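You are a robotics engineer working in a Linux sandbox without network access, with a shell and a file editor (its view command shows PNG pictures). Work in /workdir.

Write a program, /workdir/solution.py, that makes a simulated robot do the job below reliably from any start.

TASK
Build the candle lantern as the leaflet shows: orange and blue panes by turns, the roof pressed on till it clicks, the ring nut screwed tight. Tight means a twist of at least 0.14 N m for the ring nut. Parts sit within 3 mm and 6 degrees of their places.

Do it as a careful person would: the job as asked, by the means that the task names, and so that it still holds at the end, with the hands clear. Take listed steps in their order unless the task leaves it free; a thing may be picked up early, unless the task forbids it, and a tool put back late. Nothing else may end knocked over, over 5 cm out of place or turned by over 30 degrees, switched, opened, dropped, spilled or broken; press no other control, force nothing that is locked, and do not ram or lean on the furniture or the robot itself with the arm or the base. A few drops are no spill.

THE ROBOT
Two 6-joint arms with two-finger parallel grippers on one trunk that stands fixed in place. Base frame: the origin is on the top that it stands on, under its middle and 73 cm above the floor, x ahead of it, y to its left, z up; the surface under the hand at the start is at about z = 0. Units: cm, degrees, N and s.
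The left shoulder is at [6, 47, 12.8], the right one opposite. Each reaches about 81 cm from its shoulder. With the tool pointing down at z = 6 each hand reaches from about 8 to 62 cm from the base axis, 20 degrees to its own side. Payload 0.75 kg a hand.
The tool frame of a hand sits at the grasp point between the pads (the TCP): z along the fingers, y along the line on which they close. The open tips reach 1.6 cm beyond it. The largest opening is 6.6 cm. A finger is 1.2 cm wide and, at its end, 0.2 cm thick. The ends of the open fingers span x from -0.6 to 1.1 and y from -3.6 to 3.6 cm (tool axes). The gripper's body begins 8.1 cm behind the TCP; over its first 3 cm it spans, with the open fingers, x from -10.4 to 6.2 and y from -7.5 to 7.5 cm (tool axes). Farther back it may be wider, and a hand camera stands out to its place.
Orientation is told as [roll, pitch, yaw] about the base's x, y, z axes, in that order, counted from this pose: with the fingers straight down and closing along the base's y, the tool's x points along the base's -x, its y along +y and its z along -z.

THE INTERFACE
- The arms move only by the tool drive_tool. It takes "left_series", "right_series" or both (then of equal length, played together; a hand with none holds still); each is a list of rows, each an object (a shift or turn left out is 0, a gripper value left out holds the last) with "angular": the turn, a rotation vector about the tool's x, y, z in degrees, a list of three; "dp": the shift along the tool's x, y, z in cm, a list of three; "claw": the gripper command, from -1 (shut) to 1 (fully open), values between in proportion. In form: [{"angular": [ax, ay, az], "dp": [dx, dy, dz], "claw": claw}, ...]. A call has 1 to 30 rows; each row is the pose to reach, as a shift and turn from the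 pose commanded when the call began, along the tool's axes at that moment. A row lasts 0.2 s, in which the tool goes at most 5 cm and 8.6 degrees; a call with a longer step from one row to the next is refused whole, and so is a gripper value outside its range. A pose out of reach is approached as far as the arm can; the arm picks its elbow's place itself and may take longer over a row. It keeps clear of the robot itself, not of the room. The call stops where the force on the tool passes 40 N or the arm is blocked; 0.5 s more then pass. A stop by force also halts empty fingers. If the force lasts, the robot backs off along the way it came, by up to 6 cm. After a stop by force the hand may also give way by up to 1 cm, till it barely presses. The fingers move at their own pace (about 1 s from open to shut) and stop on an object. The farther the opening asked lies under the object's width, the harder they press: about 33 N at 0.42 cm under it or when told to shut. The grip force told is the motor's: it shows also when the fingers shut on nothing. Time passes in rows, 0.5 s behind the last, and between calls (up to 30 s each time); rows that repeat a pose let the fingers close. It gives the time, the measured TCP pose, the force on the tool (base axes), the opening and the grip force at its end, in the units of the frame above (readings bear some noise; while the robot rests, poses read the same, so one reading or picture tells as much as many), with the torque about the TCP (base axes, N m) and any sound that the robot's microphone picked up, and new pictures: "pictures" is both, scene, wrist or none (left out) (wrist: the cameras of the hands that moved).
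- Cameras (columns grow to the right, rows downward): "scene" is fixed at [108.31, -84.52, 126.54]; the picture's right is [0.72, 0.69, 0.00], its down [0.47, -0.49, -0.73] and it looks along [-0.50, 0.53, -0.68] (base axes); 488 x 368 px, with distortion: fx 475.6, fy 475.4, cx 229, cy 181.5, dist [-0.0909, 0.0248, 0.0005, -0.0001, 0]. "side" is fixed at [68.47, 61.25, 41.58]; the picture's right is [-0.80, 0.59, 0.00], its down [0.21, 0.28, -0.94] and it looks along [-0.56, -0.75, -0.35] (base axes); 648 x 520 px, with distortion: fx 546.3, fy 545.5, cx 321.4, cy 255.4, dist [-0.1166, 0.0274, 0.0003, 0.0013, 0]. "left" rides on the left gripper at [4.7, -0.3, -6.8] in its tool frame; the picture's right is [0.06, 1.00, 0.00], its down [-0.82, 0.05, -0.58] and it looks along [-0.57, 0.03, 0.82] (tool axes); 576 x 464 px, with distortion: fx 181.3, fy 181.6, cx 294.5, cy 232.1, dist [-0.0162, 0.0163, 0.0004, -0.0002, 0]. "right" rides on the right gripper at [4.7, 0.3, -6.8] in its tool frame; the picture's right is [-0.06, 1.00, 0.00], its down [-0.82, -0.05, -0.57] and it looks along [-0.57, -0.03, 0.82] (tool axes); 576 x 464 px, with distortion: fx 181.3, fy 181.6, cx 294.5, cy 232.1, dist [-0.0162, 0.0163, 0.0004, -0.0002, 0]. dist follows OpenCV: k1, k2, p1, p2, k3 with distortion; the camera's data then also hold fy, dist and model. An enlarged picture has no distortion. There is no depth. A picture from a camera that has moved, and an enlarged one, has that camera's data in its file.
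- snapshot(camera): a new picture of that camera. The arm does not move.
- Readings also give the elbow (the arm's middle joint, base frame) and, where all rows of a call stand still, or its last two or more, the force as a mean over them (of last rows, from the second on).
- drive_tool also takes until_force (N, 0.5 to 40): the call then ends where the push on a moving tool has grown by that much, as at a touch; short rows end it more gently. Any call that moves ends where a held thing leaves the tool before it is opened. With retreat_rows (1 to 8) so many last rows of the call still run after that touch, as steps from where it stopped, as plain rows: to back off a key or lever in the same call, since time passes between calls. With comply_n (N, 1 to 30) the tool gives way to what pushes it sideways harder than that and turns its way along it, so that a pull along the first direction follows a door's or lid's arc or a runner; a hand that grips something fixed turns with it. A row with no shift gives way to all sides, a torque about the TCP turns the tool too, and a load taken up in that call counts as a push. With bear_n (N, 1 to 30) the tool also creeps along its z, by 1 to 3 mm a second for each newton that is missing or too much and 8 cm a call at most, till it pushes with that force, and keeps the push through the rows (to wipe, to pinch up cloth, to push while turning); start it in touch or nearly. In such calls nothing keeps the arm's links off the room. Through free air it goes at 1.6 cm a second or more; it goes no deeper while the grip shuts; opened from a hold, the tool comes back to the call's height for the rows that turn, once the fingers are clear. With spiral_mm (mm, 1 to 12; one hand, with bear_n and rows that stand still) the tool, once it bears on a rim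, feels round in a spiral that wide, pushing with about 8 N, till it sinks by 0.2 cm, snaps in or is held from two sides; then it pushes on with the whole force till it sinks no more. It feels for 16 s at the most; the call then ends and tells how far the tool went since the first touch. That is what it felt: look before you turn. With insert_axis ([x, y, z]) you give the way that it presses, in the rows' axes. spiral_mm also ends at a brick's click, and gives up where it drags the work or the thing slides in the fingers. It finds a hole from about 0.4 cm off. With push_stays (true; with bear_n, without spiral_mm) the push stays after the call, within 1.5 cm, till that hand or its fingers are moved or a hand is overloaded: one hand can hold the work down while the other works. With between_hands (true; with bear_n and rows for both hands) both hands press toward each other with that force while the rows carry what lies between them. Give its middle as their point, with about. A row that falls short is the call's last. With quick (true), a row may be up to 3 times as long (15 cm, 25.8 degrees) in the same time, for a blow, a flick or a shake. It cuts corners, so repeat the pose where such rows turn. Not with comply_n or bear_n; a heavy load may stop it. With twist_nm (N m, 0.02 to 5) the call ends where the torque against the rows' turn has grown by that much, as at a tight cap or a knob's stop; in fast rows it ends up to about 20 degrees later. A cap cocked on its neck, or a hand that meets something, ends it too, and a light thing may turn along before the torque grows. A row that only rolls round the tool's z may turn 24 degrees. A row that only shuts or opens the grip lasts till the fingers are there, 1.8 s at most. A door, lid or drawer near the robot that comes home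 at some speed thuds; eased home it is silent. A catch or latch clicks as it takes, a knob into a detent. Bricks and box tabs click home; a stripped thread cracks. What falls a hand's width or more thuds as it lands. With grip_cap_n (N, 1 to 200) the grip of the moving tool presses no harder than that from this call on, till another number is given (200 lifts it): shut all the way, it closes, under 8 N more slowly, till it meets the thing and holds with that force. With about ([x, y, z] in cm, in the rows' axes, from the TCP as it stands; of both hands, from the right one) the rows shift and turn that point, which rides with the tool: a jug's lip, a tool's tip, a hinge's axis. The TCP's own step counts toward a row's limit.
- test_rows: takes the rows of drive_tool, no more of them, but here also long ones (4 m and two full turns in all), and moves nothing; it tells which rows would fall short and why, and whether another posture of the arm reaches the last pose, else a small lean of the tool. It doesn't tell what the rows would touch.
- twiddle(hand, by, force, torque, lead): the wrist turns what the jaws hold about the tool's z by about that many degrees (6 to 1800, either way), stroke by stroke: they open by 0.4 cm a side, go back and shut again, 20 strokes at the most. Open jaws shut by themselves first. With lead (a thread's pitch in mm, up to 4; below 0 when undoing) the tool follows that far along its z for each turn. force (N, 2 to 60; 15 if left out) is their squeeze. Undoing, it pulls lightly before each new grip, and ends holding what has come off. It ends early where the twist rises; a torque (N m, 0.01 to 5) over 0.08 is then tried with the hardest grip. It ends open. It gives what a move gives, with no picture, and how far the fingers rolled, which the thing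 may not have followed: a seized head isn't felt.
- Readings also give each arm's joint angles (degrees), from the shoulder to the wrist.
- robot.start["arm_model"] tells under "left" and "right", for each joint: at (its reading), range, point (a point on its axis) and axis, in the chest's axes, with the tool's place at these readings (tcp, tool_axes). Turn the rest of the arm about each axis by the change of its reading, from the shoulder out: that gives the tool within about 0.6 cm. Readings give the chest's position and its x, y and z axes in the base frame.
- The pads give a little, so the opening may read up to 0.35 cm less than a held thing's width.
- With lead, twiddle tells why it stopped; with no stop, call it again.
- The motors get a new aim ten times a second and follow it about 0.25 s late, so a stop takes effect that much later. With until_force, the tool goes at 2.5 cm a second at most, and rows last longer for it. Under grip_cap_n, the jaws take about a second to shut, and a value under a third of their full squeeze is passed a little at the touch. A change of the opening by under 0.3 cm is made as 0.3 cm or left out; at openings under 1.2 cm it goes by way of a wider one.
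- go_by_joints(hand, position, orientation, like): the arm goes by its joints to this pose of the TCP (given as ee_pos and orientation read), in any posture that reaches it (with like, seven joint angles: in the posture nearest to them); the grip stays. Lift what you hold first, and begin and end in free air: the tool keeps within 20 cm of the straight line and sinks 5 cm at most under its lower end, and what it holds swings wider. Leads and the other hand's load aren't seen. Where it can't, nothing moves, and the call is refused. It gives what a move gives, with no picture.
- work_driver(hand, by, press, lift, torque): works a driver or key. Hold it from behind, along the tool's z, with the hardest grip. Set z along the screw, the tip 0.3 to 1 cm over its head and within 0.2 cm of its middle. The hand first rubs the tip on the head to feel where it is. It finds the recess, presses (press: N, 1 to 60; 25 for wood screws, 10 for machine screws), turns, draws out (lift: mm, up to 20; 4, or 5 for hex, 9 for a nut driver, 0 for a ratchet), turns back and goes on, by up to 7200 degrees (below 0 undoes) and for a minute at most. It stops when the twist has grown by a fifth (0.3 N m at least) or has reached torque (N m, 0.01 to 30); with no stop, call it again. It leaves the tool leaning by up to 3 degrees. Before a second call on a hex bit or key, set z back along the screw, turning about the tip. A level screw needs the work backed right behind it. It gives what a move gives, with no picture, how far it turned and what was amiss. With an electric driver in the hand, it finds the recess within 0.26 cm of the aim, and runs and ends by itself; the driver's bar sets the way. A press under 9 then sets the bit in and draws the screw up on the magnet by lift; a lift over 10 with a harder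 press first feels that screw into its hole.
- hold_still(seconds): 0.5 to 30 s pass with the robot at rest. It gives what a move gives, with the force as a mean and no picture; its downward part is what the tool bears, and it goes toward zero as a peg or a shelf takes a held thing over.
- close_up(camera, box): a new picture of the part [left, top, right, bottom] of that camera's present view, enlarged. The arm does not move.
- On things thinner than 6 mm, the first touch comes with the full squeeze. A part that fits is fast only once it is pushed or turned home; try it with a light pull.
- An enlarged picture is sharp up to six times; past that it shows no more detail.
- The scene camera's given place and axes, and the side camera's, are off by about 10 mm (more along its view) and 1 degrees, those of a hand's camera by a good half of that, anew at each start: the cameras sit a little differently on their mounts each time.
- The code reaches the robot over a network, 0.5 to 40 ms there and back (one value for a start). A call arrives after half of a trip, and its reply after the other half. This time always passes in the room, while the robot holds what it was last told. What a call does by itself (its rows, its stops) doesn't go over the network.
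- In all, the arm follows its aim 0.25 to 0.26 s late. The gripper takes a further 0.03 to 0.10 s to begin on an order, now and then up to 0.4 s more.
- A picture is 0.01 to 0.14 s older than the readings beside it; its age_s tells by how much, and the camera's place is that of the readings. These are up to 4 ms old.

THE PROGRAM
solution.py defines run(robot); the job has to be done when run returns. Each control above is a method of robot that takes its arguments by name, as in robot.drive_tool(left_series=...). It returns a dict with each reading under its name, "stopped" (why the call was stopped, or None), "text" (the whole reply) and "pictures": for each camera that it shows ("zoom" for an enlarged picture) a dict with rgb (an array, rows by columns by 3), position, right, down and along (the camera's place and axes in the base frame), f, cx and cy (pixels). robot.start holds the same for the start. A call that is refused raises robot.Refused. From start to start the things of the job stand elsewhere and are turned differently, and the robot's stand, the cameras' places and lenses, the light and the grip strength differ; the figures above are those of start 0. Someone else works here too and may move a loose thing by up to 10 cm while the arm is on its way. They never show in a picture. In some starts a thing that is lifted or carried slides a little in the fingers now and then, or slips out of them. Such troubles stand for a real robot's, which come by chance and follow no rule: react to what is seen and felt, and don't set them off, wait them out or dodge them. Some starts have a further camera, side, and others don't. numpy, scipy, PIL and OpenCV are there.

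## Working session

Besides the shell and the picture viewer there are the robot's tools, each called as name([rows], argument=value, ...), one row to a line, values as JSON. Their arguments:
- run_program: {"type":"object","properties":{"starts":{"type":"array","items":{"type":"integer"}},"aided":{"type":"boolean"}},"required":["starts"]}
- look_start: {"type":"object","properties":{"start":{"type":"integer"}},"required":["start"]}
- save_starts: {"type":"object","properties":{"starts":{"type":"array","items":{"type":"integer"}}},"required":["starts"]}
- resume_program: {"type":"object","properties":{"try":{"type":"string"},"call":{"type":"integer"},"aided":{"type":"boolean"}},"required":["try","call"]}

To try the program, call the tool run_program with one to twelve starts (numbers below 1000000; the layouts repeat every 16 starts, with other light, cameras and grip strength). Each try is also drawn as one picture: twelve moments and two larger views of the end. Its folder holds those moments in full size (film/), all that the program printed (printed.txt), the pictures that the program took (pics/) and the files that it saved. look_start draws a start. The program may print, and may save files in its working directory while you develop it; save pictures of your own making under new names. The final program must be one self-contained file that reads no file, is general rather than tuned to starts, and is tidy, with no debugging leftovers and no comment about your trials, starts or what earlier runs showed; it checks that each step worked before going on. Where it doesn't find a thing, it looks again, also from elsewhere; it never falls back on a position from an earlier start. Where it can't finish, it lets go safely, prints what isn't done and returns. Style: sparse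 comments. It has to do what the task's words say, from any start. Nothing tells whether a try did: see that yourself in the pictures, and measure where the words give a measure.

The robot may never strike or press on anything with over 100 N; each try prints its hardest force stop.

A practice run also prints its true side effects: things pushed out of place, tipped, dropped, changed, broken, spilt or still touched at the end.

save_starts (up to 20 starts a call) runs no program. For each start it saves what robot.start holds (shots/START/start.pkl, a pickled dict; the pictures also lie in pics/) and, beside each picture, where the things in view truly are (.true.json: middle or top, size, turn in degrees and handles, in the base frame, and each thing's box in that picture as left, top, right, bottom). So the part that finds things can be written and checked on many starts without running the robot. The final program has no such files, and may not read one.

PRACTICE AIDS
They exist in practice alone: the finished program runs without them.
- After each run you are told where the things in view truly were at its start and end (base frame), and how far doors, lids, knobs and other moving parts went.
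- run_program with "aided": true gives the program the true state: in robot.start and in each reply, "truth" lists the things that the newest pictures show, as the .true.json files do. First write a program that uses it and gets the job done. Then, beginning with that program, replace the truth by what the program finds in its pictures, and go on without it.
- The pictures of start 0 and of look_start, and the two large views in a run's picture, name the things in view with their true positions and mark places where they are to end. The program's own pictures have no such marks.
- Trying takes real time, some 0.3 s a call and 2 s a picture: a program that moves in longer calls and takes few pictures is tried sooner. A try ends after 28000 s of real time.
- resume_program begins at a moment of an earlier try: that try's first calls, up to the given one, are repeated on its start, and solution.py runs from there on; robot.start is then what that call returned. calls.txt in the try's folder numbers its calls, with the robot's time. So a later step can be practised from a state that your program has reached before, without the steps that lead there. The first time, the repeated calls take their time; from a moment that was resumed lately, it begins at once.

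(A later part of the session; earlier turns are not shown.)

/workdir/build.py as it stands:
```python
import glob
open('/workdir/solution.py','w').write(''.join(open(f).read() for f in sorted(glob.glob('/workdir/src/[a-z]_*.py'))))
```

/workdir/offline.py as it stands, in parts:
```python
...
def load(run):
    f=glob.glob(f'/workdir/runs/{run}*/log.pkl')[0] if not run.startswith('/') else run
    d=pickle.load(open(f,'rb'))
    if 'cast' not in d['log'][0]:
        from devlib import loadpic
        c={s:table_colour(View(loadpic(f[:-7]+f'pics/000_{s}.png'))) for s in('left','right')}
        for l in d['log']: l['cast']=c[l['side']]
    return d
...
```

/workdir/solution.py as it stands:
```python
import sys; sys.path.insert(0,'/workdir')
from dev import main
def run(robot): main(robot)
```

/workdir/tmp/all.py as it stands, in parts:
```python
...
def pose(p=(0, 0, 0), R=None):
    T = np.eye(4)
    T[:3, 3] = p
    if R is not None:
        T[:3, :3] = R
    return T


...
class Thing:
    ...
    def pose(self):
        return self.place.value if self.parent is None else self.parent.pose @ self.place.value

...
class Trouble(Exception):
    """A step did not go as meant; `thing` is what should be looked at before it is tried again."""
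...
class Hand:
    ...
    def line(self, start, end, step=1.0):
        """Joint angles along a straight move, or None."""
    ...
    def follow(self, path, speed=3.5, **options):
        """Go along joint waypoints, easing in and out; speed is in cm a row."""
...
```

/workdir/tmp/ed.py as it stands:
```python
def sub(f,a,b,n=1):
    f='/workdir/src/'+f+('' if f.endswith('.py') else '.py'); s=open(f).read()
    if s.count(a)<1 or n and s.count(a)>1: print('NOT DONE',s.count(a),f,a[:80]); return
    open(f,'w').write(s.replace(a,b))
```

```bash
cd /workdir; python3 - <<'E'
import pickle,numpy as np
np.set_printoptions(suppress=True,precision=1,linewidth=200)
for run,a,z in (('036_start126',400,425),('036_start131',395,415)):
    d=pickle.load(open(f'runs/{run}/log.pkl','rb')); print(run)
    for s in d['stat']:
        if s['name']=='ring nut' and s['ev']=='measure': print({k:(v.round(2) if hasattr(v,'round') else v) for k,v in s.items() if k in('ev','off','call','ok')}, np.degrees(np.arcsin(s['held'][:2,2])))
    for side,aim,q,F,Tq,held,call,_ in d['arm']:
        if a<=call<=z and held: print(call,side[0],q,F)
E
```

```text
036_start126
{'ev': 'measure', 'ok': True, 'off': array([ 0.1,  0.1,  2.3,  1.5,  0.7, -0.9]), 'call': 411} [-1.1 -1.6]
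{'ev': 'measure', 'ok': True, 'off': array([-0.1, -0.4,  2.4, -0.7, -0.1, -2.5]), 'call': 420} [-0.9 -1.1]
{'ev': 'measure', 'ok': True, 'off': array([ 0.1,  0. ,  0.5,  0.6,  1.3, -0.7]), 'call': 429} [-2.9 -1. ]
406 l [ -73.1   15.1   67.1   -1.1   97.4 -170.5] [ 0.6 -0.6  1.6]
414 l [-13.5 -19.2 103.4   0.1  95.6  -0.7] [ 3.3 -0.7  1.1]
417 l [ -73.6   15.3   67.2    0.8   96.5 -141.6] [-1.4  4.6 -3.2]
421 l [ -73.6   14.7   69.8    0.2   94.7 -144.1] [ 2.2 -6.2  1.5]
422 l [ -73.6   14.6   70.     0.2   95.  -144.2] [-0.4  1.1 -1.3]
423 l [ -73.5   14.6   69.9    0.1   94.8 -144.1] [-1.2 -0.8 -0.4]
424 l [ -73.4   15.7   70.     0.1   94.8 -144.1] [-1.4  3.7  6.7]
425 l [ -73.4   15.7   70.     0.1   94.8 -144.1] [-1.4  5.6  5.4]
036_start131
{'ev': 'measure', 'ok': True, 'off': array([  0.3,   0.1,   2.2,  -2. , -11.6,  -3. ]), 'call': 415} [-11.8  -2.5]
{'ev': 'measure', 'ok': True, 'off': array([-0.1,  0.1,  2.2,  2. , -5.4, -0.3]), 'call': 446} [-5.4  2.1]
{'ev': 'measure', 'ok': True, 'off': array([-0.1, -0. ,  0.6, -4. ,  4.1, -1.2]), 'call': 454} [-2.5 -1.4]
410 l [ -73.2   19.3   61.5    2.6  100.3 -157.3] [-1.3  5.6 -4. ]
```

```bash
cd /workdir && cat > tmp/e4.py <<'E'
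import sys; sys.path.insert(0,'/workdir/tmp')
from ed import sub
sub('i_handle','''                    options.append((min(gap, 3.0) - abs(path[0, 5] - roll) / 150, seat, path))
''','''                    awkward = abs(path[0, 5] - roll) / 150 + (np.abs(path[:, 5]).max() > 163)
                    options.append((min(gap, 3.0) - awkward, seat, path))
''')
sub('i_handle','''        hand.follow(hand.line(pose(Z * 0.15) @ start, pose(shift + Z * 0.15) @ start), 0.8)
''','''        path = hand.line(pose(Z * 0.15) @ start, pose(shift + Z * 0.15) @ start)
        if path is None:
            raise Trouble(f'the {hand.side} arm cannot drag the frame that far')
        hand.follow(path, 0.8)
''')
sub('j_job','''            except Trouble as error:
                print(f'Trying again: {error}.')
                trouble = error
        raise trouble
''','''            except Trouble as error:
                trouble = error
            except (ArithmeticError, ValueError, cv2.error) as error:
                trouble = Trouble(f'a computation failed ({error})')
            print(f'Setback: {trouble}.')
        raise trouble
''')
E
python3 tmp/e4.py; python3 mock.py - 14 | cut -c1-150; python3 build.py; python3 -c "import ast;ast.parse(open('solution.py').read())"; wc -l solution.py; grep -n "open(\|import \|truth" solution.py; grep -n "#" solution.py | grep -v "# ----"; cp solution.py tmp/solution_037.py
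```

```text
The lantern is built.
14  calls 292 looks 70 cpu 23 hold:r cand:r drag(19,5) roof:l sep54/d36 nut:r~11 nut:l~50
1996 solution.py
5:from collections import namedtuple
6:from contextlib import suppress
7:from functools import cached_property, lru_cache
8:from itertools import product
10:import cv2
11:import numpy as np
12:from scipy.spatial import ConvexHull
13:from scipy.spatial.transform import Rotation
1372:    if part.shape is PANE and abs(part.pose[2, 0]) > 0.8:  # it stands on a long edge
1424:        if thing.parent is None and not thing.upright:  # its roll may have been seen anew
1724:                if part is self.roof:  # it hides the frame from the working hand's camera
1753:    first_side = None  # the side of the frame that takes the first pane, known once the parts are found
```

run_program(starts=[200,201,202,203,204,205,206,207,208,209,210,211], aided=false)

```text
start 200: the program ran to its end; ended at 916 s after 559 calls; force stops 0; side effects: none; picture: runs/037_start200/film.png
truly, at the start (base frame, cm): lantern frame middle [26.2, 1.5, 5.8], turned -46.0 degrees; candle holder middle [5.3, -23.9, 2.6], turned 36.0 degrees; short candle middle [13.4, 23.1, 2.9], turned -123.0 degrees; orange pane middle [20.6, -30.4, 5.6], turned -171.0 degrees; orange pane middle [20.0, -26.4, 5.6], turned -171.0 degrees; orange pane middle [19.3, -22.5, 5.6], turned -171.0 degrees; blue pane middle [21.5, 20.9, 5.6], turned -174.0 degrees; blue pane middle [21.1, 24.9, 5.6], turned -174.0 degrees; blue pane middle [20.7, 28.9, 5.6], turned -174.0 degrees; lantern roof middle [-4.1, 26.8, 4.2], turned -5.0 degrees; ring nut middle [10.2, 2.2, 1.4], turned -143.0 degrees; pane holder middle [21.1, 24.8, 1.3], turned 96.0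 degrees; pane holder middle [20.0, -26.3, 1.3], turned 99.0 degrees
truly, at the end (base frame, cm): lantern frame middle [25.7, 8.1, 5.8], turned -46.0 degrees; candle holder middle [25.7, 8.1, 4.0], turned 45.0 degrees; short candle middle [25.8, 8.2, 7.7], turned -169.0 degrees; orange pane middle [21.6, 4.1, 6.4], turned -46.0 degrees; orange pane middle [31.2, 6.4, 6.4], turned -106.0 degrees; orange pane middle [24.3, 13.6, 6.4], turned -166.0 degrees; blue pane middle [27.0, 2.5, 6.4], turned -166.0 degrees; blue pane middle [29.8, 12.1, 6.4], turned 134.0 degrees; blue pane middle [20.2, 9.8, 6.4], turned 74.0 degrees; lantern roof middle [25.7, 8.1, 14.9], turned 73.0 degrees; ring nut middle [25.7, 8.1, 20.6], turned -107.0 degrees; pane holder middle [19.9, -26.5, 1.3], turned 99.0 degrees; pane holder middle [21.1, 24.8, 1.3], turned 95.0 degrees
The lantern is built.

start 201: the program ran to its end; ended at 1052 s after 637 calls; force stops 0; side effects: none; picture: runs/037_start201/film.png
truly, at the start (base frame, cm): lantern frame middle [27.5, -6.3, 5.8], turned 75.0 degrees; candle holder middle [-4.6, -17.8, 2.6], turned -134.0 degrees; short candle middle [31.2, 9.2, 2.9], turned -54.0 degrees; orange pane middle [23.4, -28.9, 5.6], turned -155.0 degrees; orange pane middle [21.7, -25.3, 5.6], turned -155.0 degrees; orange pane middle [20.0, -21.6, 5.6], turned -155.0 degrees; blue pane middle [16.4, 16.1, 5.6], turned -161.0 degrees; blue pane middle [15.0, 19.8, 5.6], turned -161.0 degrees; blue pane middle [13.7, 23.6, 5.6], turned -161.0 degrees; lantern roof middle [-0.3, 15.1, 4.2], turned 85.0 degrees; ring nut middle [2.0, -17.2, 1.4], turned -104.0 degrees; pane holder middle [21.7, -25.2, 1.3], turned 115.0 degrees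; pane holder middle [15.1, 19.7, 1.3], turned 109.0 degrees
truly, at the end (base frame, cm): lantern frame middle [19.3, 5.1, 5.8], turned 70.0 degrees; candle holder middle [19.3, 5.2, 4.0], turned 46.0 degrees; short candle middle [19.3, 5.2, 7.7], turned -46.0 degrees; orange pane middle [14.9, 1.5, 6.4], turned -50.0 degrees; orange pane middle [24.7, 3.2, 6.4], turned -110.0 degrees; orange pane middle [18.4, 10.7, 6.4], turned -170.0 degrees; blue pane middle [20.2, -0.5, 6.4], turned -170.0 degrees; blue pane middle [23.8, 8.8, 6.4], turned -50.0 degrees; blue pane middle [13.9, 7.1, 6.4], turned -110.0 degrees; lantern roof middle [19.3, 5.1, 14.9], turned 130.0 degrees; ring nut middle [19.3, 5.1, 20.6], turned -176.0 degrees; pane holder middle [21.8, -25.5, 1.3], turned 115.0 degrees; pane holder middle [14.9, 20.3, 1.3], turned 109.0 degrees
Setback: the right arm stopped in row 5 (right hand): the held thing left the tool; the commanded pose is now the measured one.
Setback: the left arm cannot reach.
The lantern is built.

start 202: the program ran to its end; ended at 946 s after 589 calls; force stops 0; side effects: none; picture: runs/037_start202/film.png
truly, at the start (base frame, cm): lantern frame middle [15.8, -3.4, 5.8], turned 98.0 degrees; candle holder middle [-1.0, -27.0, 2.6], turned -162.0 degrees; short candle middle [23.5, 9.3, 2.9], turned 22.0 degrees; orange pane middle [26.0, -25.7, 5.6], turned -180.0 degrees; orange pane middle [26.0, -21.7, 5.6], turned -180.0 degrees; orange pane middle [26.0, -17.7, 5.6], turned -180.0 degrees; blue pane middle [23.3, 19.8, 5.6], turned -157.0 degrees; blue pane middle [21.7, 23.4, 5.6], turned -157.0 degrees; blue pane middle [20.1, 27.1, 5.6], turned -157.0 degrees; lantern roof middle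 [4.5, 18.2, 4.2], turned 89.0 degrees; ring nut middle [10.3, -18.8, 1.4], turned -89.0 degrees; pane holder middle [26.0, -21.6, 1.3], turned 90.0 degrees; pane holder middle [21.7, 23.3, 1.3], turned 113.0 degrees
truly, at the end (base frame, cm): lantern frame middle [18.9, 4.8, 5.8], turned 97.0 degrees; candle holder middle [18.9, 4.8, 4.0], turned 180.0 degrees; short candle middle [18.9, 4.8, 7.7], turned 3.0 degrees; orange pane middle [16.5, -0.5, 6.4], turned -23.0 degrees; orange pane middle [24.5, 5.5, 6.4], turned -83.0 degrees; orange pane middle [15.3, 9.3, 6.4], turned -143.0 degrees; blue pane middle [22.3, 0.2, 6.4], turned 37.0 degrees; blue pane middle [21.1, 10.1, 6.4], turned 157.0 degrees; blue pane middle [13.2, 4.2, 6.4], turned 97.0 degrees; lantern roof middle [18.9, 4.8, 14.9], turned 97.0 degrees; ring nut middle [18.9, 4.8, 20.6], turned 69.0 degrees; pane holder middle [25.9, -21.8, 1.3], turned 90.0 degrees; pane holder middle [21.8, 23.3, 1.3], turned 114.0 degrees
Setback: the fingers missed the candle holder.
The lantern is built.

start 203: the program ran to its end; ended at 946 s after 577 calls; force stops 0; side effects: none; picture: runs/037_start203/film.png
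truly, at the start (base frame, cm): lantern frame middle [23.1, -1.7, 5.8], turned -147.0 degrees; candle holder middle [4.6, -27.5, 2.6], turned -85.0 degrees; short candle middle [16.6, 16.1, 2.9], turned 80.0 degrees; orange pane middle [18.0, -34.0, 5.6], turned -148.0 degrees; orange pane middle [15.8, -30.6, 5.6], turned -148.0 degrees; orange pane middle [13.7, -27.2, 5.6], turned -148.0 degrees; blue pane middle [15.9, 25.2, 5.6], turned 165.0 degrees; blue pane middle [16.9, 29.1, 5.6], turned 165.0 degrees; blue pane middle [17.9, 32.9, 5.6], turned 165.0 degrees; lantern roof middle [0.2, 18.5, 4.2], turned 86.0 degrees; ring nut middle [8.9, -18.4, 1.4], turned 6.0 degrees; pane holder middle [16.8, 28.9, 1.3], turned 75.0 degrees; pane holder middle [15.8, -30.5, 1.3], turned 122.0 degrees
truly, at the end (base frame, cm): lantern frame middle [19.3, 4.9, 5.8], turned -147.0 degrees; candle holder middle [19.3, 5.0, 4.0], turned -112.0 degrees; short candle middle [19.3, 4.9, 7.7], turned 54.0 degrees; orange pane middle [16.7, -0.2, 6.4], turned -27.0 degrees; orange pane middle [25.0, 5.2, 6.4], turned -87.0 degrees; orange pane middle [16.3, 9.7, 6.4], turned -147.0 degrees; blue pane middle [22.4, 0.1, 6.4], turned 33.0 degrees; blue pane middle [21.9, 10.0, 6.4], turned 152.0 degrees; blue pane middle [13.6, 4.7, 6.4], turned 93.0 degrees; lantern roof middle [19.3, 4.9, 14.9], turned 93.0 degrees; ring nut middle [19.3, 4.9, 20.6], turned 48.0 degrees; pane holder middle [15.8, -30.5, 1.3], turned 121.0 degrees; pane holder middle [16.8, 29.1, 1.3], turned 75.0 degrees
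The lantern is built.

start 204: the program ran to its end; ended at 950 s after 586 calls; force stops 0; side effects: none; picture: runs/037_start204/film.png
truly, at the start (base frame, cm): lantern frame middle [21.9, -4.8, 5.8], turned 171.0 degrees; candle holder middle [15.8, -36.3, 2.6], turned -108.0 degrees; short candle middle [14.0, 9.5, 2.9], turned -46.0 degrees; orange pane middle [14.6, -26.7, 5.6], turned -170.0 degrees; orange pane middle [13.9, -22.8, 5.6], turned -170.0 degrees; orange pane middle [13.2, -18.8, 5.6], turned -170.0 degrees; blue pane middle [25.7, 32.5, 5.6], turned 167.0 degrees; blue pane middle [26.6, 36.4, 5.6], turned 167.0 degrees; blue pane middle [27.5, 40.3, 5.6], turned 167.0 degrees; lantern roof middle [4.7, 26.4, 4.2], turned 96.0 degrees; ring nut middle [8.5, -5.4, 1.4], turned -33.0 degrees; pane holder middle [26.6, 36.3, 1.3], turned 77.0 degrees; pane holder middle [13.9, -22.6, 1.3], turned 100.0 degrees
truly, at the end (base frame, cm): lantern frame middle [21.6, 4.1, 5.8], turned 170.0 degrees; candle holder middle [21.6, 4.1, 4.0], turned -115.0 degrees; short candle middle [21.6, 4.1, 7.7], turned -61.0 degrees; orange pane middle [20.6, -1.6, 6.4], turned 170.0 degrees; orange pane middle [26.9, 6.0, 6.4], turned -70.0 degrees; orange pane middle [17.2, 7.7, 6.4], turned -130.0 degrees; blue pane middle [26.0, 0.4, 6.4], turned 50.0 degrees; blue pane middle [22.6, 9.7, 6.4], turned 170.0 degrees; blue pane middle [16.2, 2.1, 6.4], turned 110.0 degrees; lantern roof middle [21.6, 4.1, 14.9], turned 110.0 degrees; ring nut middle [21.6, 4.1, 20.6], turned -100.0 degrees; pane holder middle [26.5, 36.2, 1.3], turned 77.0 degrees; pane holder middle [13.9, -23.0, 1.3], turned 100.0 degrees
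Setback: the ring nut is not where it was.
The lantern is built.

start 205: the program ran to its end; ended at 903 s after 559 calls; force stops 0; side effects: none; picture: runs/037_start205/film.png
truly, at the start (base frame, cm): lantern frame middle [18.8, -0.7, 5.8], turned -67.0 degrees; candle holder middle [2.3, -25.6, 2.6], turned -121.0 degrees; short candle middle [4.8, 9.6, 2.9], turned 90.0 degrees; orange pane middle [24.3, -30.5, 5.6], turned -151.0 degrees; orange pane middle [22.4, -27.0, 5.6], turned -151.0 degrees; orange pane middle [20.5, -23.5, 5.6], turned -151.0 degrees; blue pane middle [20.7, 25.7, 5.6], turned 164.0 degrees; blue pane middle [21.8, 29.6, 5.6], turned 164.0 degrees; blue pane middle [22.9, 33.4, 5.6], turned 164.0 degrees; lantern roof middle [1.3, 21.9, 4.2], turned 89.0 degrees; ring nut middle [4.7, -9.7, 1.4], turned -142.0 degrees; pane holder middle [21.8, 29.5, 1.3], turned 74.0 degrees; pane holder middle [22.4, -26.9, 1.3], turned 119.0 degrees
truly, at the end (base frame, cm): lantern frame middle [19.3, 3.6, 5.8], turned -71.0 degrees; candle holder middle [19.3, 3.6, 4.0], turned -140.0 degrees; short candle middle [19.3, 3.7, 7.7], turned 147.0 degrees; orange pane middle [18.3, -2.0, 6.4], turned 170.0 degrees; orange pane middle [24.7, 5.4, 6.4], turned -70.0 degrees; orange pane middle [15.0, 7.4, 6.4], turned -131.0 degrees; blue pane middle [23.6, -0.1, 6.4], turned 49.0 degrees; blue pane middle [20.3, 9.2, 6.4], turned 170.0 degrees; blue pane middle [13.9, 1.7, 6.4], turned 109.0 degrees; lantern roof middle [19.3, 3.6, 14.9], turned 110.0 degrees; ring nut middle [19.3, 3.6, 20.6], turned -100.0 degrees; pane holder middle [21.8, 29.6, 1.3], turned 74.0 degrees; pane holder middle [22.4, -27.0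, 1.3], turned 119.0 degrees
The lantern is built.

start 206: the program ran to its end; ended at 875 s after 548 calls; force stops 0; side effects: none; picture: runs/037_start206/film.png
truly, at the start (base frame, cm): lantern frame middle [16.9, -7.6, 5.8], turned -88.0 degrees; candle holder middle [4.5, -25.5, 2.6], turned 123.0 degrees; short candle middle [32.8, 0.7, 2.9], turned -116.0 degrees; orange pane middle [24.8, -40.9, 5.6], turned -163.0 degrees; orange pane middle [23.7, -37.1, 5.6], turned -163.0 degrees; orange pane middle [22.5, -33.3, 5.6], turned -163.0 degrees; blue pane middle [30.1, 13.3, 5.6], turned 166.0 degrees; blue pane middle [31.1, 17.2, 5.6], turned 166.0 degrees; blue pane middle [32.0, 21.1, 5.6], turned 166.0 degrees; lantern roof middle [4.3, 15.9, 4.2], turned 79.0 degrees; ring nut middle [5.5, -16.1, 1.4], turned -5.0 degrees; pane holder middle [31.0, 17.1, 1.3], turned 76.0 degrees; pane holder middle [23.6, -37.0, 1.3], turned 107.0 degrees
truly, at the end (base frame, cm): lantern frame middle [18.7, 4.7, 5.8], turned -87.0 degrees; candle holder middle [18.7, 4.7, 4.0], turned 94.0 degrees; short candle middle [18.7, 4.7, 7.7], turned -85.0 degrees; orange pane middle [16.0, -0.4, 6.4], turned -27.0 degrees; orange pane middle [24.4, 4.9, 6.4], turned -87.0 degrees; orange pane middle [15.6, 9.4, 6.4], turned -147.0 degrees; blue pane middle [21.8, -0.1, 6.4], turned 33.0 degrees; blue pane middle [21.3, 9.7, 6.4], turned 153.0 degrees; blue pane middle [12.9, 4.4, 6.4], turned 93.0 degrees; lantern roof middle [18.7, 4.7, 14.9], turned 93.0 degrees; ring nut middle [18.7, 4.7, 20.6], turned -116.0 degrees; pane holder middle [23.6, -37.1, 1.3], turned 107.0 degrees; pane holder middle [31.0, 17.3, 1.3], turned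 77.0 degrees
The lantern is built.

start 207: the program ran to its end; ended at 933 s after 589 calls; force stops 0; side effects: none; picture: runs/037_start207/film.png
truly, at the start (base frame, cm): lantern frame middle [27.0, -6.3, 5.8], turned -55.0 degrees; candle holder middle [27.3, -29.8, 2.6], turned -81.0 degrees; short candle middle [19.0, 14.5, 2.9], turned 107.0 degrees; orange pane middle [9.7, -33.4, 5.6], turned -161.0 degrees; orange pane middle [8.4, -29.6, 5.6], turned -161.0 degrees; orange pane middle [7.1, -25.8, 5.6], turned -161.0 degrees; blue pane middle [21.1, 27.5, 5.6], turned 167.0 degrees; blue pane middle [22.0, 31.4, 5.6], turned 167.0 degrees; blue pane middle [22.9, 35.3, 5.6], turned 167.0 degrees; lantern roof middle [-1.2, 21.7, 4.2], turned 89.0 degrees; ring nut middle [2.3, -9.7, 1.4], turned -121.0 degrees; pane holder middle [22.0, 31.2, 1.3], turned 77.0 degrees; pane holder middle [8.3, -29.5, 1.3], turned 109.0 degrees
truly, at the end (base frame, cm): lantern frame middle [18.9, 4.5, 5.8], turned -60.0 degrees; candle holder middle [18.9, 4.5, 4.0], turned -78.0 degrees; short candle middle [18.9, 4.5, 7.7], turned 113.0 degrees; orange pane middle [14.0, 1.6, 6.4], turned -59.0 degrees; orange pane middle [23.9, 1.8, 6.4], turned -120.0 degrees; orange pane middle [18.8, 10.2, 6.4], turned -180.0 degrees; blue pane middle [18.9, -1.2, 6.4], turned -180.0 degrees; blue pane middle [23.8, 7.4, 6.4], turned 121.0 degrees; blue pane middle [13.9, 7.4, 6.4], turned 60.0 degrees; lantern roof middle [18.9, 4.5, 14.9], turned 120.0 degrees; ring nut middle [18.9, 4.5, 20.6], turned -88.0 degrees; pane holder middle [22.0, 31.3, 1.3], turned 78.0 degrees; pane holder middle [8.3, -29.6, 1.3], turned 108.0 degrees
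The lantern is built.

start 208: the program ran to its end; ended at 939 s after 581 calls; force stops 0; side effects: none; picture: runs/037_start208/film.png
truly, at the start (base frame, cm): lantern frame middle [26.4, -10.3, 5.8], turned 89.0 degrees; candle holder middle [16.8, 9.0, 2.6], turned -146.0 degrees; short candle middle [25.1, 7.9, 2.9], turned 140.0 degrees; orange pane middle [21.7, -34.5, 5.6], turned 160.0 degrees; orange pane middle [23.1, -30.8, 5.6], turned 160.0 degrees; orange pane middle [24.5, -27.0, 5.6], turned 160.0 degrees; blue pane middle [25.2, 16.9, 5.6], turned -164.0 degrees; blue pane middle [24.0, 20.7, 5.6], turned -164.0 degrees; blue pane middle [22.9, 24.6, 5.6], turned -164.0 degrees; lantern roof middle [4.3, 16.1, 4.2], turned 95.0 degrees; ring nut middle [6.8, -15.7, 1.4], turned 129.0 degrees; pane holder middle [24.1, 20.6, 1.3], turned 106.0 degrees; pane holder middle [23.2, -30.7, 1.3], turned 70.0 degrees
truly, at the end (base frame, cm): lantern frame middle [18.5, 4.5, 5.8], turned 88.0 degrees; candle holder middle [18.5, 4.5, 4.0], turned -179.0 degrees; short candle middle [18.5, 4.5, 7.7], turned 173.0 degrees; orange pane middle [15.4, -0.3, 6.4], turned -32.0 degrees; orange pane middle [24.2, 4.4, 6.4], turned -92.0 degrees; orange pane middle [15.7, 9.5, 6.4], turned -152.0 degrees; blue pane middle [21.1, -0.5, 6.4], turned 28.0 degrees; blue pane middle [21.5, 9.3, 6.4], turned 148.0 degrees; blue pane middle [12.8, 4.8, 6.4], turned 88.0 degrees; lantern roof middle [18.5, 4.5, 14.9], turned 149.0 degrees; ring nut middle [18.5, 4.5, 20.6], turned -105.0 degrees; pane holder middle [23.1, -30.8, 1.3], turned 70.0 degrees; pane holder middle [24.0, 20.7, 1.3], turned 106.0 degrees
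The lantern is built.

start 209: the program ran to its end; ended at 1025 s after 674 calls; force stops 0; side effects: none; picture: runs/037_start209/film.png
truly, at the start (base frame, cm): lantern frame middle [14.6, -5.1, 5.8], turned 86.0 degrees; candle holder middle [27.4, -18.7, 2.6], turned -49.0 degrees; short candle middle [25.5, -0.7, 2.9], turned -159.0 degrees; orange pane middle [22.8, -37.7, 5.6], turned -166.0 degrees; orange pane middle [21.8, -33.8, 5.6], turned -166.0 degrees; orange pane middle [20.9, -30.0, 5.6], turned -166.0 degrees; blue pane middle [26.7, 17.2, 5.6], turned -143.0 degrees; blue pane middle [24.3, 20.4, 5.6], turned -143.0 degrees; blue pane middle [21.9, 23.6, 5.6], turned -143.0 degrees; lantern roof middle [5.5, 16.9, 4.2], turned 88.0 degrees; ring nut middle [17.7, -22.2, 1.4], turned 171.0 degrees; pane holder middle [21.8, -33.7, 1.3], turned 104.0 degrees; pane holder middle [24.4, 20.3, 1.3], turned 127.0 degrees
truly, at the end (base frame, cm): lantern frame middle [18.1, 4.4, 5.8], turned 86.0 degrees; candle holder middle [18.1, 4.4, 4.0], turned -29.0 degrees; short candle middle [18.1, 4.4, 7.7], turned 102.0 degrees; orange pane middle [14.8, -0.3, 6.4], turned -34.0 degrees; orange pane middle [23.8, 4.0, 6.4], turned -94.0 degrees; orange pane middle [15.5, 9.5, 6.4], turned -154.0 degrees; blue pane middle [20.5, -0.8, 6.4], turned -154.0 degrees; blue pane middle [21.3, 9.1, 6.4], turned -34.0 degrees; blue pane middle [12.3, 4.8, 6.4], turned -94.0 degrees; lantern roof middle [18.1, 4.4, 14.9], turned 86.0 degrees; ring nut middle [18.1, 4.4, 20.6], turned 72.0 degrees; pane holder middle [21.8, -33.8, 1.3], turned 104.0 degrees; pane holder middle [24.3, 20.4, 1.3], turned 127.0 degrees
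Setback: the left arm stopped in row 6 (left hand): the held thing left the tool; the commanded pose is now the measured one.
The lantern is built.

start 210: the program ran to its end; ended at 910 s after 569 calls; force stops 0; side effects: none; picture: runs/037_start210/film.png
truly, at the start (base frame, cm): lantern frame middle [22.7, 0.2, 5.8], turned 170.0 degrees; candle holder middle [24.7, -26.3, 2.6], turned -91.0 degrees; short candle middle [27.0, 14.2, 2.9], turned 65.0 degrees; orange pane middle [15.3, -33.9, 5.6], turned 177.0 degrees; orange pane middle [15.5, -29.9, 5.6], turned 177.0 degrees; orange pane middle [15.7, -25.9, 5.6], turned 177.0 degrees; blue pane middle [23.4, 21.4, 5.6], turned 154.0 degrees; blue pane middle [25.1, 25.0, 5.6], turned 154.0 degrees; blue pane middle [26.9, 28.6, 5.6], turned 154.0 degrees; lantern roof middle [4.5, 23.8, 4.2], turned -92.0 degrees; ring nut middle [8.7, -18.4, 1.4], turned -51.0 degrees; pane holder middle [25.1, 24.9, 1.3], turned 64.0 degrees; pane holder middle [15.5, -29.8, 1.3], turned 87.0 degrees
truly, at the end (base frame, cm): lantern frame middle [19.4, 4.7, 5.8], turned 161.0 degrees; candle holder middle [19.4, 4.7, 4.0], turned 130.0 degrees; short candle middle [19.5, 4.7, 7.7], turned 110.0 degrees; orange pane middle [17.5, -0.7, 6.4], turned 161.0 degrees; orange pane middle [25.1, 5.7, 6.4], turned -79.0 degrees; orange pane middle [15.6, 9.0, 6.4], turned -139.0 degrees; blue pane middle [23.2, 0.5, 6.4], turned 41.0 degrees; blue pane middle [21.2, 10.1, 6.4], turned 161.0 degrees; blue pane middle [13.8, 3.6, 6.4], turned 101.0 degrees; lantern roof middle [19.4, 4.7, 14.9], turned -80.0 degrees; ring nut middle [19.4, 4.7, 20.6], turned -109.0 degrees; pane holder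 middle [25.1, 24.9, 1.3], turned 64.0 degrees; pane holder middle [15.5, -29.6, 1.3], turned 86.0 degrees
The lantern is built.

start 211: the program ran to its end; ended at 942 s after 564 calls; force stops 0; side effects: none; picture: runs/037_start211/film.png
truly, at the start (base frame, cm): lantern frame middle [23.5, -7.3, 5.8], turned -1.0 degrees; candle holder middle [9.4, -12.5, 2.6], turned 0.0 degrees; short candle middle [31.2, 7.0, 2.9], turned -57.0 degrees; orange pane middle [18.4, -39.7, 5.6], turned 163.0 degrees; orange pane middle [19.6, -35.9, 5.6], turned 163.0 degrees; orange pane middle [20.7, -32.1, 5.6], turned 163.0 degrees; blue pane middle [24.7, 17.7, 5.6], turned -167.0 degrees; blue pane middle [23.8, 21.6, 5.6], turned -167.0 degrees; blue pane middle [22.9, 25.5, 5.6], turned -167.0 degrees; lantern roof middle [4.5, 15.5, 4.2], turned 179.0 degrees; ring nut middle [15.4, -24.4, 1.4], turned -23.0 degrees; pane holder middle [23.8, 21.5, 1.3], turned 103.0 degrees; pane holder middle [19.6, -35.8, 1.3], turned 73.0 degrees
truly, at the end (base frame, cm): lantern frame middle [19.2, 4.4, 5.8], turned -5.0 degrees; candle holder middle [19.2, 4.4, 4.0], turned -11.0 degrees; short candle middle [19.2, 4.4, 7.7], turned -8.0 degrees; orange pane middle [18.6, -1.3, 6.4], turned 175.0 degrees; orange pane middle [24.4, 6.8, 6.4], turned -65.0 degrees; orange pane middle [14.5, 7.7, 6.4], turned -125.0 degrees; blue pane middle [23.9, 1.2, 6.4], turned 55.0 degrees; blue pane middle [19.6, 10.1, 6.4], turned 175.0 degrees; blue pane middle [14.0, 2.0, 6.4], turned 115.0 degrees; lantern roof middle [19.2, 4.4, 14.9], turned 175.0 degrees; ring nut middle [19.2, 4.4, 20.6], turned -108.0 degrees; pane holder middle [19.5, -35.9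, 1.3], turned 71.0 degrees; pane holder middle [23.5, 22.4, 1.3], turned 103.0 degrees
The lantern is built.
```

View /workdir/runs/037_start209/film.png

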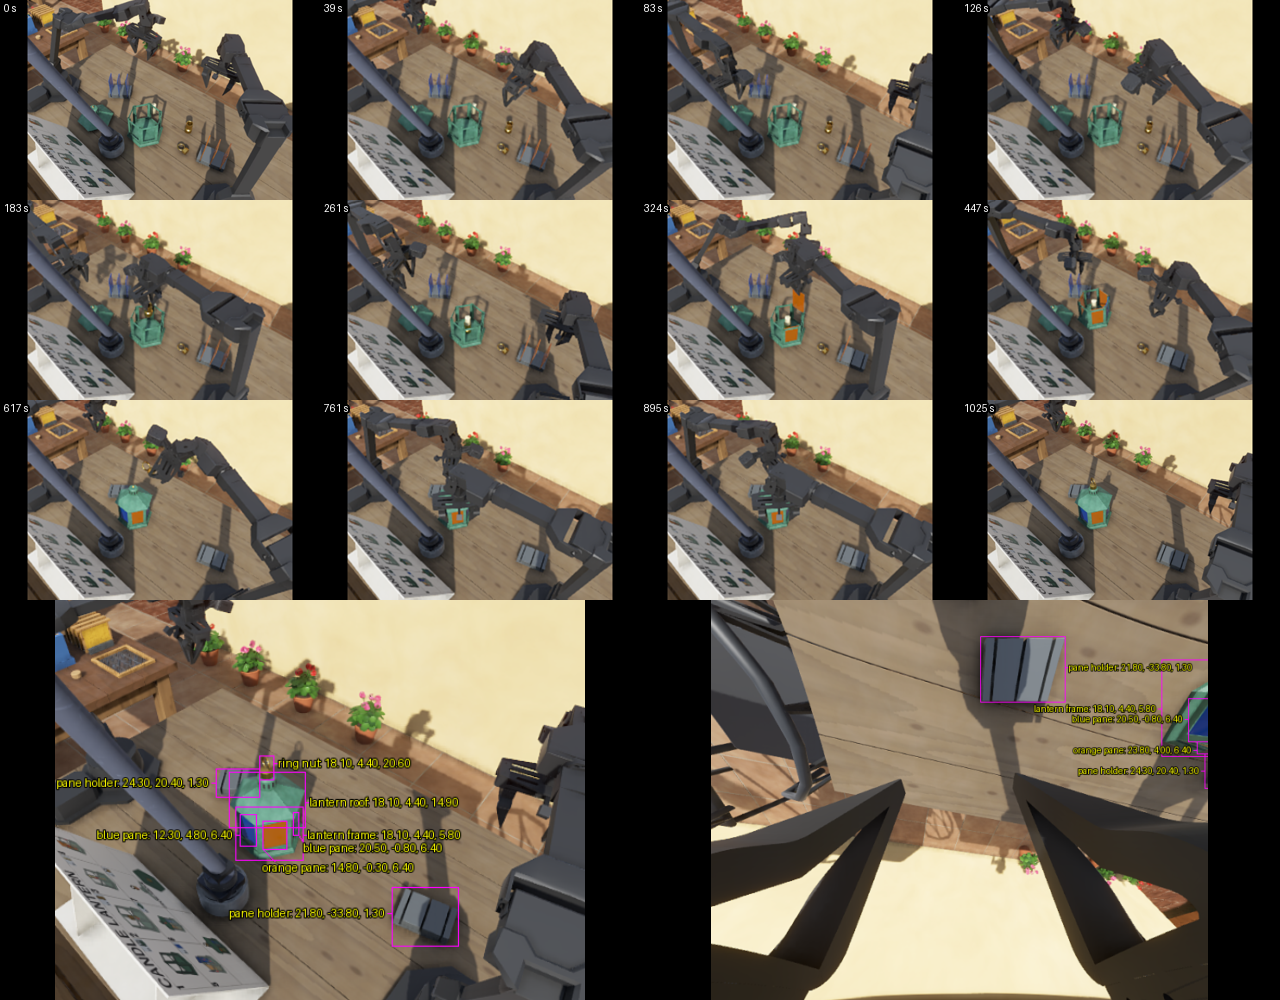

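```bash
cd /workdir; ls runs/037_start209 runs/037_start209/film; ls runs/037_start209/pics | wc -l; head -c 700 runs/037_start209/calls.txt; echo ...; tail -n 22 runs/037_start209/calls.txt | cut -c1-200; grep -il "snap\b\|thud" runs/037_start209/*.txt
```

```text
runs/037_start209:
calls.txt
film
film.png
pics
printed.txt
solution.py

runs/037_start209/film:
00_0s.png
01_39s.png
02_83s.png
03_126s.png
04_183s.png
05_261s.png
06_324s.png
07_447s.png
08_617s.png
09_761s.png
10_895s.png
11_1025s.png
214
1 1.3 s go_by_joints
2 2.0 s go_by_joints
3 5.6 s drive_tool
4 8.5 s drive_tool
5 8.6 s snapshot
6 10.7 s drive_tool
7 10.7 s close_up
8 16.4 s drive_tool
9 17.5 s drive_tool
10 17.5 s close_up
11 21.1 s drive_tool
12 21.2 s close_up
13 26.6 s drive_tool
14 28.0 s drive_tool
15 28.0 s close_up
16 33.5 s drive_tool
17 33.5 s close_up
18 38.8 s drive_tool
19 38.8 s close_up
20 43.0 s drive_tool
21 43.0 s close_up
22 48.6 s drive_tool
23 48.6 s close_up
24 53.9 s drive_tool
25 58.2 s drive_tool
26 58.2 s close_up
27 63.3 s drive_tool
28 64.6 s drive_tool
29 64.6 s close_up
30 69.7 s drive_tool
31 71.0 s drive_tool
32 71.0 s close_up
33 75.5 s drive_tool
34 75.5 s close_up
35 82.7 s drive_tool
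3...
653 989.0 s drive_tool
654 989.9 s drive_tool
655 990.8 s drive_tool
656 991.8 s drive_tool
657 992.7 s drive_tool
658 993.6 s drive_tool
659 994.5 s drive_tool
660 995.4 s drive_tool
661 996.3 s drive_tool
662 997.2 s drive_tool
663 998.2 s drive_tool
664 999.1 s drive_tool
665 1000.0 s drive_tool
666 1000.9 s drive_tool
667 1001.8 s drive_tool
668 1003.8 s drive_tool
669 1015.3 s drive_tool
670 1015.4 s close_up
671 1016.2 s go_by_joints
672 1020.2 s drive_tool
673 1020.9 s go_by_joints
674 1024.7 s drive_tool
```

```bash
cd /workdir && cmp solution.py tmp/solution_037.py && echo same && python3 -m py_compile solution.py && echo compiles && grep -nE "open\(|pickle|truth|np\.load|imread|imwrite" solution.py; ls runs | tail -30; for d in runs/037_*; do echo "== $d"; cat $d/printed.txt; done
```

```text
same
compiles
035_start117
035_start118
035_start119
035_start121
035_start122
035_start123
036_start124
036_start125
036_start126
036_start127
036_start128
036_start129
036_start130
036_start131
036_start132
036_start133
036_start134
036_start135
037_start200
037_start201
037_start202
037_start203
037_start204
037_start205
037_start206
037_start207
037_start208
037_start209
037_start210
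037_start211
== runs/037_start200
The lantern is built.
== runs/037_start201
Setback: the right arm stopped in row 5 (right hand): the held thing left the tool; the commanded pose is now the measured one.
Setback: the left arm cannot reach.
The lantern is built.
== runs/037_start202
Setback: the fingers missed the candle holder.
The lantern is built.
== runs/037_start203
The lantern is built.
== runs/037_start204
Setback: the ring nut is not where it was.
The lantern is built.
== runs/037_start205
The lantern is built.
== runs/037_start206
The lantern is built.
== runs/037_start207
The lantern is built.
== runs/037_start208
The lantern is built.
== runs/037_start209
Setback: the left arm stopped in row 6 (left hand): the held thing left the tool; the commanded pose is now the measured one.
The lantern is built.
== runs/037_start210
The lantern is built.
== runs/037_start211
The lantern is built.
```

```bash
cd /workdir && grep -nE "^def |^class |    def " solution.py | tail -70; grep -n "twist\|torque" solution.py
```

```text
1096:def in_work_area(point, margin=0.0):
1100:class Searcher(Bench):
1101:    def room(self, thing, points):
1106:    def blobs(self, view, thing):
1129:    def recognise(self, view, thing, spot):
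1135:        def grounded(rest, point):
1166:    def filled(self, view, thing, T):
1174:    def racked(self, pane):
1183:    def look_over(self, spot, size, spent=(), ignore=None, across=(0, 0, 0)):
1204:    def examine(self, thing, spot):
1225:    def find(self, *wanted, near=()):
1252:    def is_seen(self, thing, *doubts):
1256:    def back_in_rack(self, pane):
1265:    def find_again(self, thing):
1277:    def locate(self, thing):
1282:    def find_wick(self):
1295:    def calibrate(self, count=7):
1329:    def most_telling(self, hand):
1359:def opening_for(width):
1363:def by_the_top(shape, base=0.0):
1369:def by_the_side(part):
1383:def overfolded(path):
1388:class Handler(Searcher):
1389:    def gap(self, hand, path, ignore=(), opening=None):
1393:    def best_grasp(self, hand, thing, grasps, width, rise=6.5):
1413:    def clasp(self, hand, thing, grasps, width, rise=6.5):
1437:    def shut(self, hand, thing, width):
1443:    def seize(self, hand, part, grasps, width):
1450:    def let_go(self, hand, rise):
1454:    def hand_over(self, giver):
1487:    def set_down(self, hand):
1508:    def rake(self, pane):
1537:    def bring(self, hand, points, anyway=False):
1547:        def within(spot, needed, bend):
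1552:        def cost(spot):
1556:        def clear(a, b, margin=0.7):
1571:    def drag(self, shift):
1607:    def fetch(self, part, points):
1637:    def best_seat(self, hand, seats, rise, lowest, roll):
1652:    def post_watcher(self, hand, part, T, path, again=False):
1664:        def worth(q):
1687:    def measure(self, hand, doubt, frame_doubt):
1698:    def off(self, part):
1702:    def over_seat(self, part, height):
1706:    def aim(self, hand, height):
1711:    def enter(self, part, seats, entry, lowest, roll=0, also=()):
1752:class Builder(Handler):
1755:    def survey(self):
1759:    def take_stock(self):
1763:    def leave(self, hand):
1768:    def views_of(self, part):
1778:    def is_there(self, view, part, points, colour):
1782:    def fit_upright(self, part, base, entry, axis, colour):
1794:    def fit_pane(self, colour, number):
1817:    def push_home(self, hand, pane):
1830:    def seen_off(self, part, doubt):
1837:    def nearest_hand(self):
1841:    def roof_is_fast(self):
1846:    def press_roof(self, hand):
1850:    def fit_roof(self):
1865:    def fit_nut(self):
1886:    def centre(self, hand, height=None):
1892:    def screw_down(self, hand):
1908:    def tighten(self, hand):
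1919:    def back_out(self, hand):
1937:    def recover(self, trouble):
1950:    def persist(self, step, *arguments):
1966:    def steps(self):
1976:    def build(self):
1995:def run(robot):
529:    def jacobian(self, twists):
531:        J[:, self.span] = twists
656:        self.force, self.torque = np.array(reply[self.side + '_wrist_force']), np.array(reply[self.side + '_torque'])
677:    def twists(self, q):
684:        return T, self.base.jacobian(np.eye(6)) + self.offsets.jacobian(self.twists(q)) + self.wobble.jacobian(adjoint(T))
797:            J = np.linalg.solve(scale, adjoint(pose(-here)) @ self.twists(self.q))
823:        way = (adjoint(pose(-apply(T, tip))) @ self.twists(self.q))[:3, 1]
849:        """Roll the wrist to this angle. Tells whether a growing twist stopped it."""
852:            self.send(self.aim + np.outer(angles, ROLL), twist_nm=0.12)
860:    def twist(self):
861:        return -self.torque @ self.arm.forward(self.q)[:3, 2]
1909:        """Bear on the nut, so that the lantern stays, and turn on by small steps till the twist tells of a stop."""
1911:        twists = []
1912:        while len(twists) < 30 and hand.twist < TIGHT:
1914:            twists.append(hand.twist)
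1915:        return hand.twist >= TIGHT or np.median(twists[-10:]) > FIRM
```

```bash
cd /workdir && sed -n 845,863p solution.py && sed -n 1862,1996p solution.py && grep -nE "^(TIGHT|FIRM)|TIGHT, " solution.py
```

```text
            depth += 0.35 if self.force[2] < 28 else 0.15
        return done()

    def wind(self, roll):
        """Roll the wrist to this angle. Tells whether a growing twist stopped it."""
        angles = np.linspace(0, roll - self.aim[5], 2 + int(abs(roll - self.aim[5]) / 5))[1:]
        try:
            self.send(self.aim + np.outer(angles, ROLL), twist_nm=0.12)
        except Stopped:
            if norm(self.force) > 30:
                raise
            return True
        return False

    @property
    def twist(self):
        return -self.torque @ self.arm.forward(self.q)[:3, 2]

    def grip(self, opening):
        frame.shape, frame.bulk = LANTERN, LANTERN_BULK
        self.things.remove(roof)

    def fit_nut(self):
        nut = self.nut
        if nut.parent is self.frame:
            hand = self.nearest_hand()
            self.clasp(hand, nut, *by_the_top(NUT, RING_TOP - HOLDS[NUT].height))
        else:
            hand = self.enter(nut, standing(range(0, 360, 30), NUT_SEAT), ROOF_SEAT + STUD_TOP - NUT_SEAT, 0, roll=-160)
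            self.leave(hand)
            self.centre(hand)
            hand.press(lambda: False, 8)
        try:
            tight = self.screw_down(hand)
        finally:
            nut.seat = flat(0, 0, heading(-(inv(self.frame.pose) @ hand.pose)[:3, 0]), NUT_SEAT)
            nut.put(self.frame, nut.seat, (0.1, 0.1, 0.4, 2, 2, 5))
        self.let_go(hand, 5)
        if self.seen_off(nut, (0.1, 0.1, 0.1, 2, 2, 8))[2] > 0.28 or not tight:
            raise Trouble('the ring nut is not down and tight')
        if not self.roof_is_fast:
            raise Trouble('the roof has come loose')

    def centre(self, hand, height=None):
        """Stand the hand upright over the stud."""
        top = apply(self.frame.pose, Z * NUT_SEAT)
        top[2] = hand.pose[2, 3] if height is None else top[2] + height
        hand.settle(pose(top, down(heading(-hand.pose[:3, 0]))), tolerance=(0.06, 0.06, 0.2, 0.8, 0.8, 3), tries=6)

    def screw_down(self, hand):
        """Turn the nut by strokes of the wrist. Tells whether it has come tight."""
        for stroke in range(26):
            if not self.roof_is_fast:
                self.press_roof(hand)
                hand.relax()
            snug = hand.wind(160) or stroke > 15
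            if hand.q[5] > 120:
                hand.grip(4.6)
                hand.follow([hand.q - 180 * ROLL])
                self.centre(hand, RING_TOP + max(0.5 - 0.05 * stroke, 0))
                self.shut(hand, self.nut, HOLDS[NUT].width)
            if snug and self.tighten(hand):
                return True
        return False

    def tighten(self, hand):
        """Bear on the nut, so that the lantern stays, and turn on by small steps till the twist tells of a stop."""
        hand.press(lambda: False, hand.force[2] + 8)
        twists = []
        while len(twists) < 30 and hand.twist < TIGHT:
            hand.send([hand.aim + 1.2 * ROLL] * 2)
            twists.append(hand.twist)
        return hand.twist >= TIGHT or np.median(twists[-10:]) > FIRM

    # ---- when a step goes wrong

    def back_out(self, hand):
        """Take note of a part that has slipped out, let go of what is not carried, and get into free air."""
        part = hand.held
        if part and not hand.gripping:
            if part.seat is not None and norm(self.off(part)[:2]) < 1.0:
                self.leave(hand)
            else:
                part.put(None, part.pose, ROUGH)
                hand.held, part.found = None, False
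        if hand.held is None and hand.claw == -1:
            hand.grip(min(hand.opening + 0.9, OPEN))
        for _ in range(5):
            path = hand.line(hand.pose, hand.pose @ pose(-Z * 3))
            if path is None or self.clearance(hand, hand.q, self.obstacles(hand)) > 1.0:
                break
            hand.follow(path[1:], 1.0)
        hand.synchronise()

    def recover(self, trouble):
        for hand in sorted(self.hands, key=lambda h: h.held is not None):
            self.back_out(hand)
        if self.setbacks == 4:
            for hand in self.hands:
                if hand.held:
                    self.set_down(hand)
        if self.first_side is not None:
            suspects = [t for t in self.things if t.colour and not t.found]
            suspects += [trouble.thing] if trouble.thing and trouble.thing.parent not in self.hands else []
            for thing in dict.fromkeys([self.frame] + suspects):
                self.locate(thing)

    def persist(self, step, *arguments):
        trouble, self.spent = None, []
        for self.setbacks in range(8):
            try:
                if trouble:
                    self.recover(trouble)
                return step(*arguments)
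            except Lost:
                raise
            except Trouble as error:
                trouble = error
            except (ArithmeticError, ValueError, cv2.error) as error:
                trouble = Trouble(f'a computation failed ({error})')
            print(f'Setback: {trouble}.')
        raise trouble

    def steps(self):
        yield 'finding the frame', self.survey
        yield 'finding the parts', self.take_stock
        yield 'the candle holder', self.fit_upright, self.holder, FLOOR, PEG_TOP - FLOOR, HOLDER_AXIS, 'brass'
        yield 'the candle', self.fit_upright, self.candle, FLOOR + CUP_FLOOR, HOLDER_TOP - CUP_FLOOR, CANDLE_AXIS, 'pale'
        for colour, number in product(self.panes, range(3)):
            yield f'{colour} pane {number + 1}', self.fit_pane, colour, number
        yield 'the roof', self.fit_roof
        yield 'the ring nut', self.fit_nut

    def build(self):
        steps = list(self.steps())
        try:
            for hand in self.hands:
                hand.synchronise()
            while steps:
                self.persist(*steps[0][1:])
                steps.pop(0)
            print('The lantern is built.')
        except Trouble as trouble:
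            print(f'Giving up: {trouble}. Not done: {", ".join(step[0] for step in steps)}.')
        for hand in self.hands:
            with suppress(Trouble):
                self.back_out(hand)
                if hand.held:
                    self.set_down(hand)
                self.park(hand)


def run(robot):
    Builder(robot).build()
1745:FIRM, TIGHT = 0.24, 0.34
```

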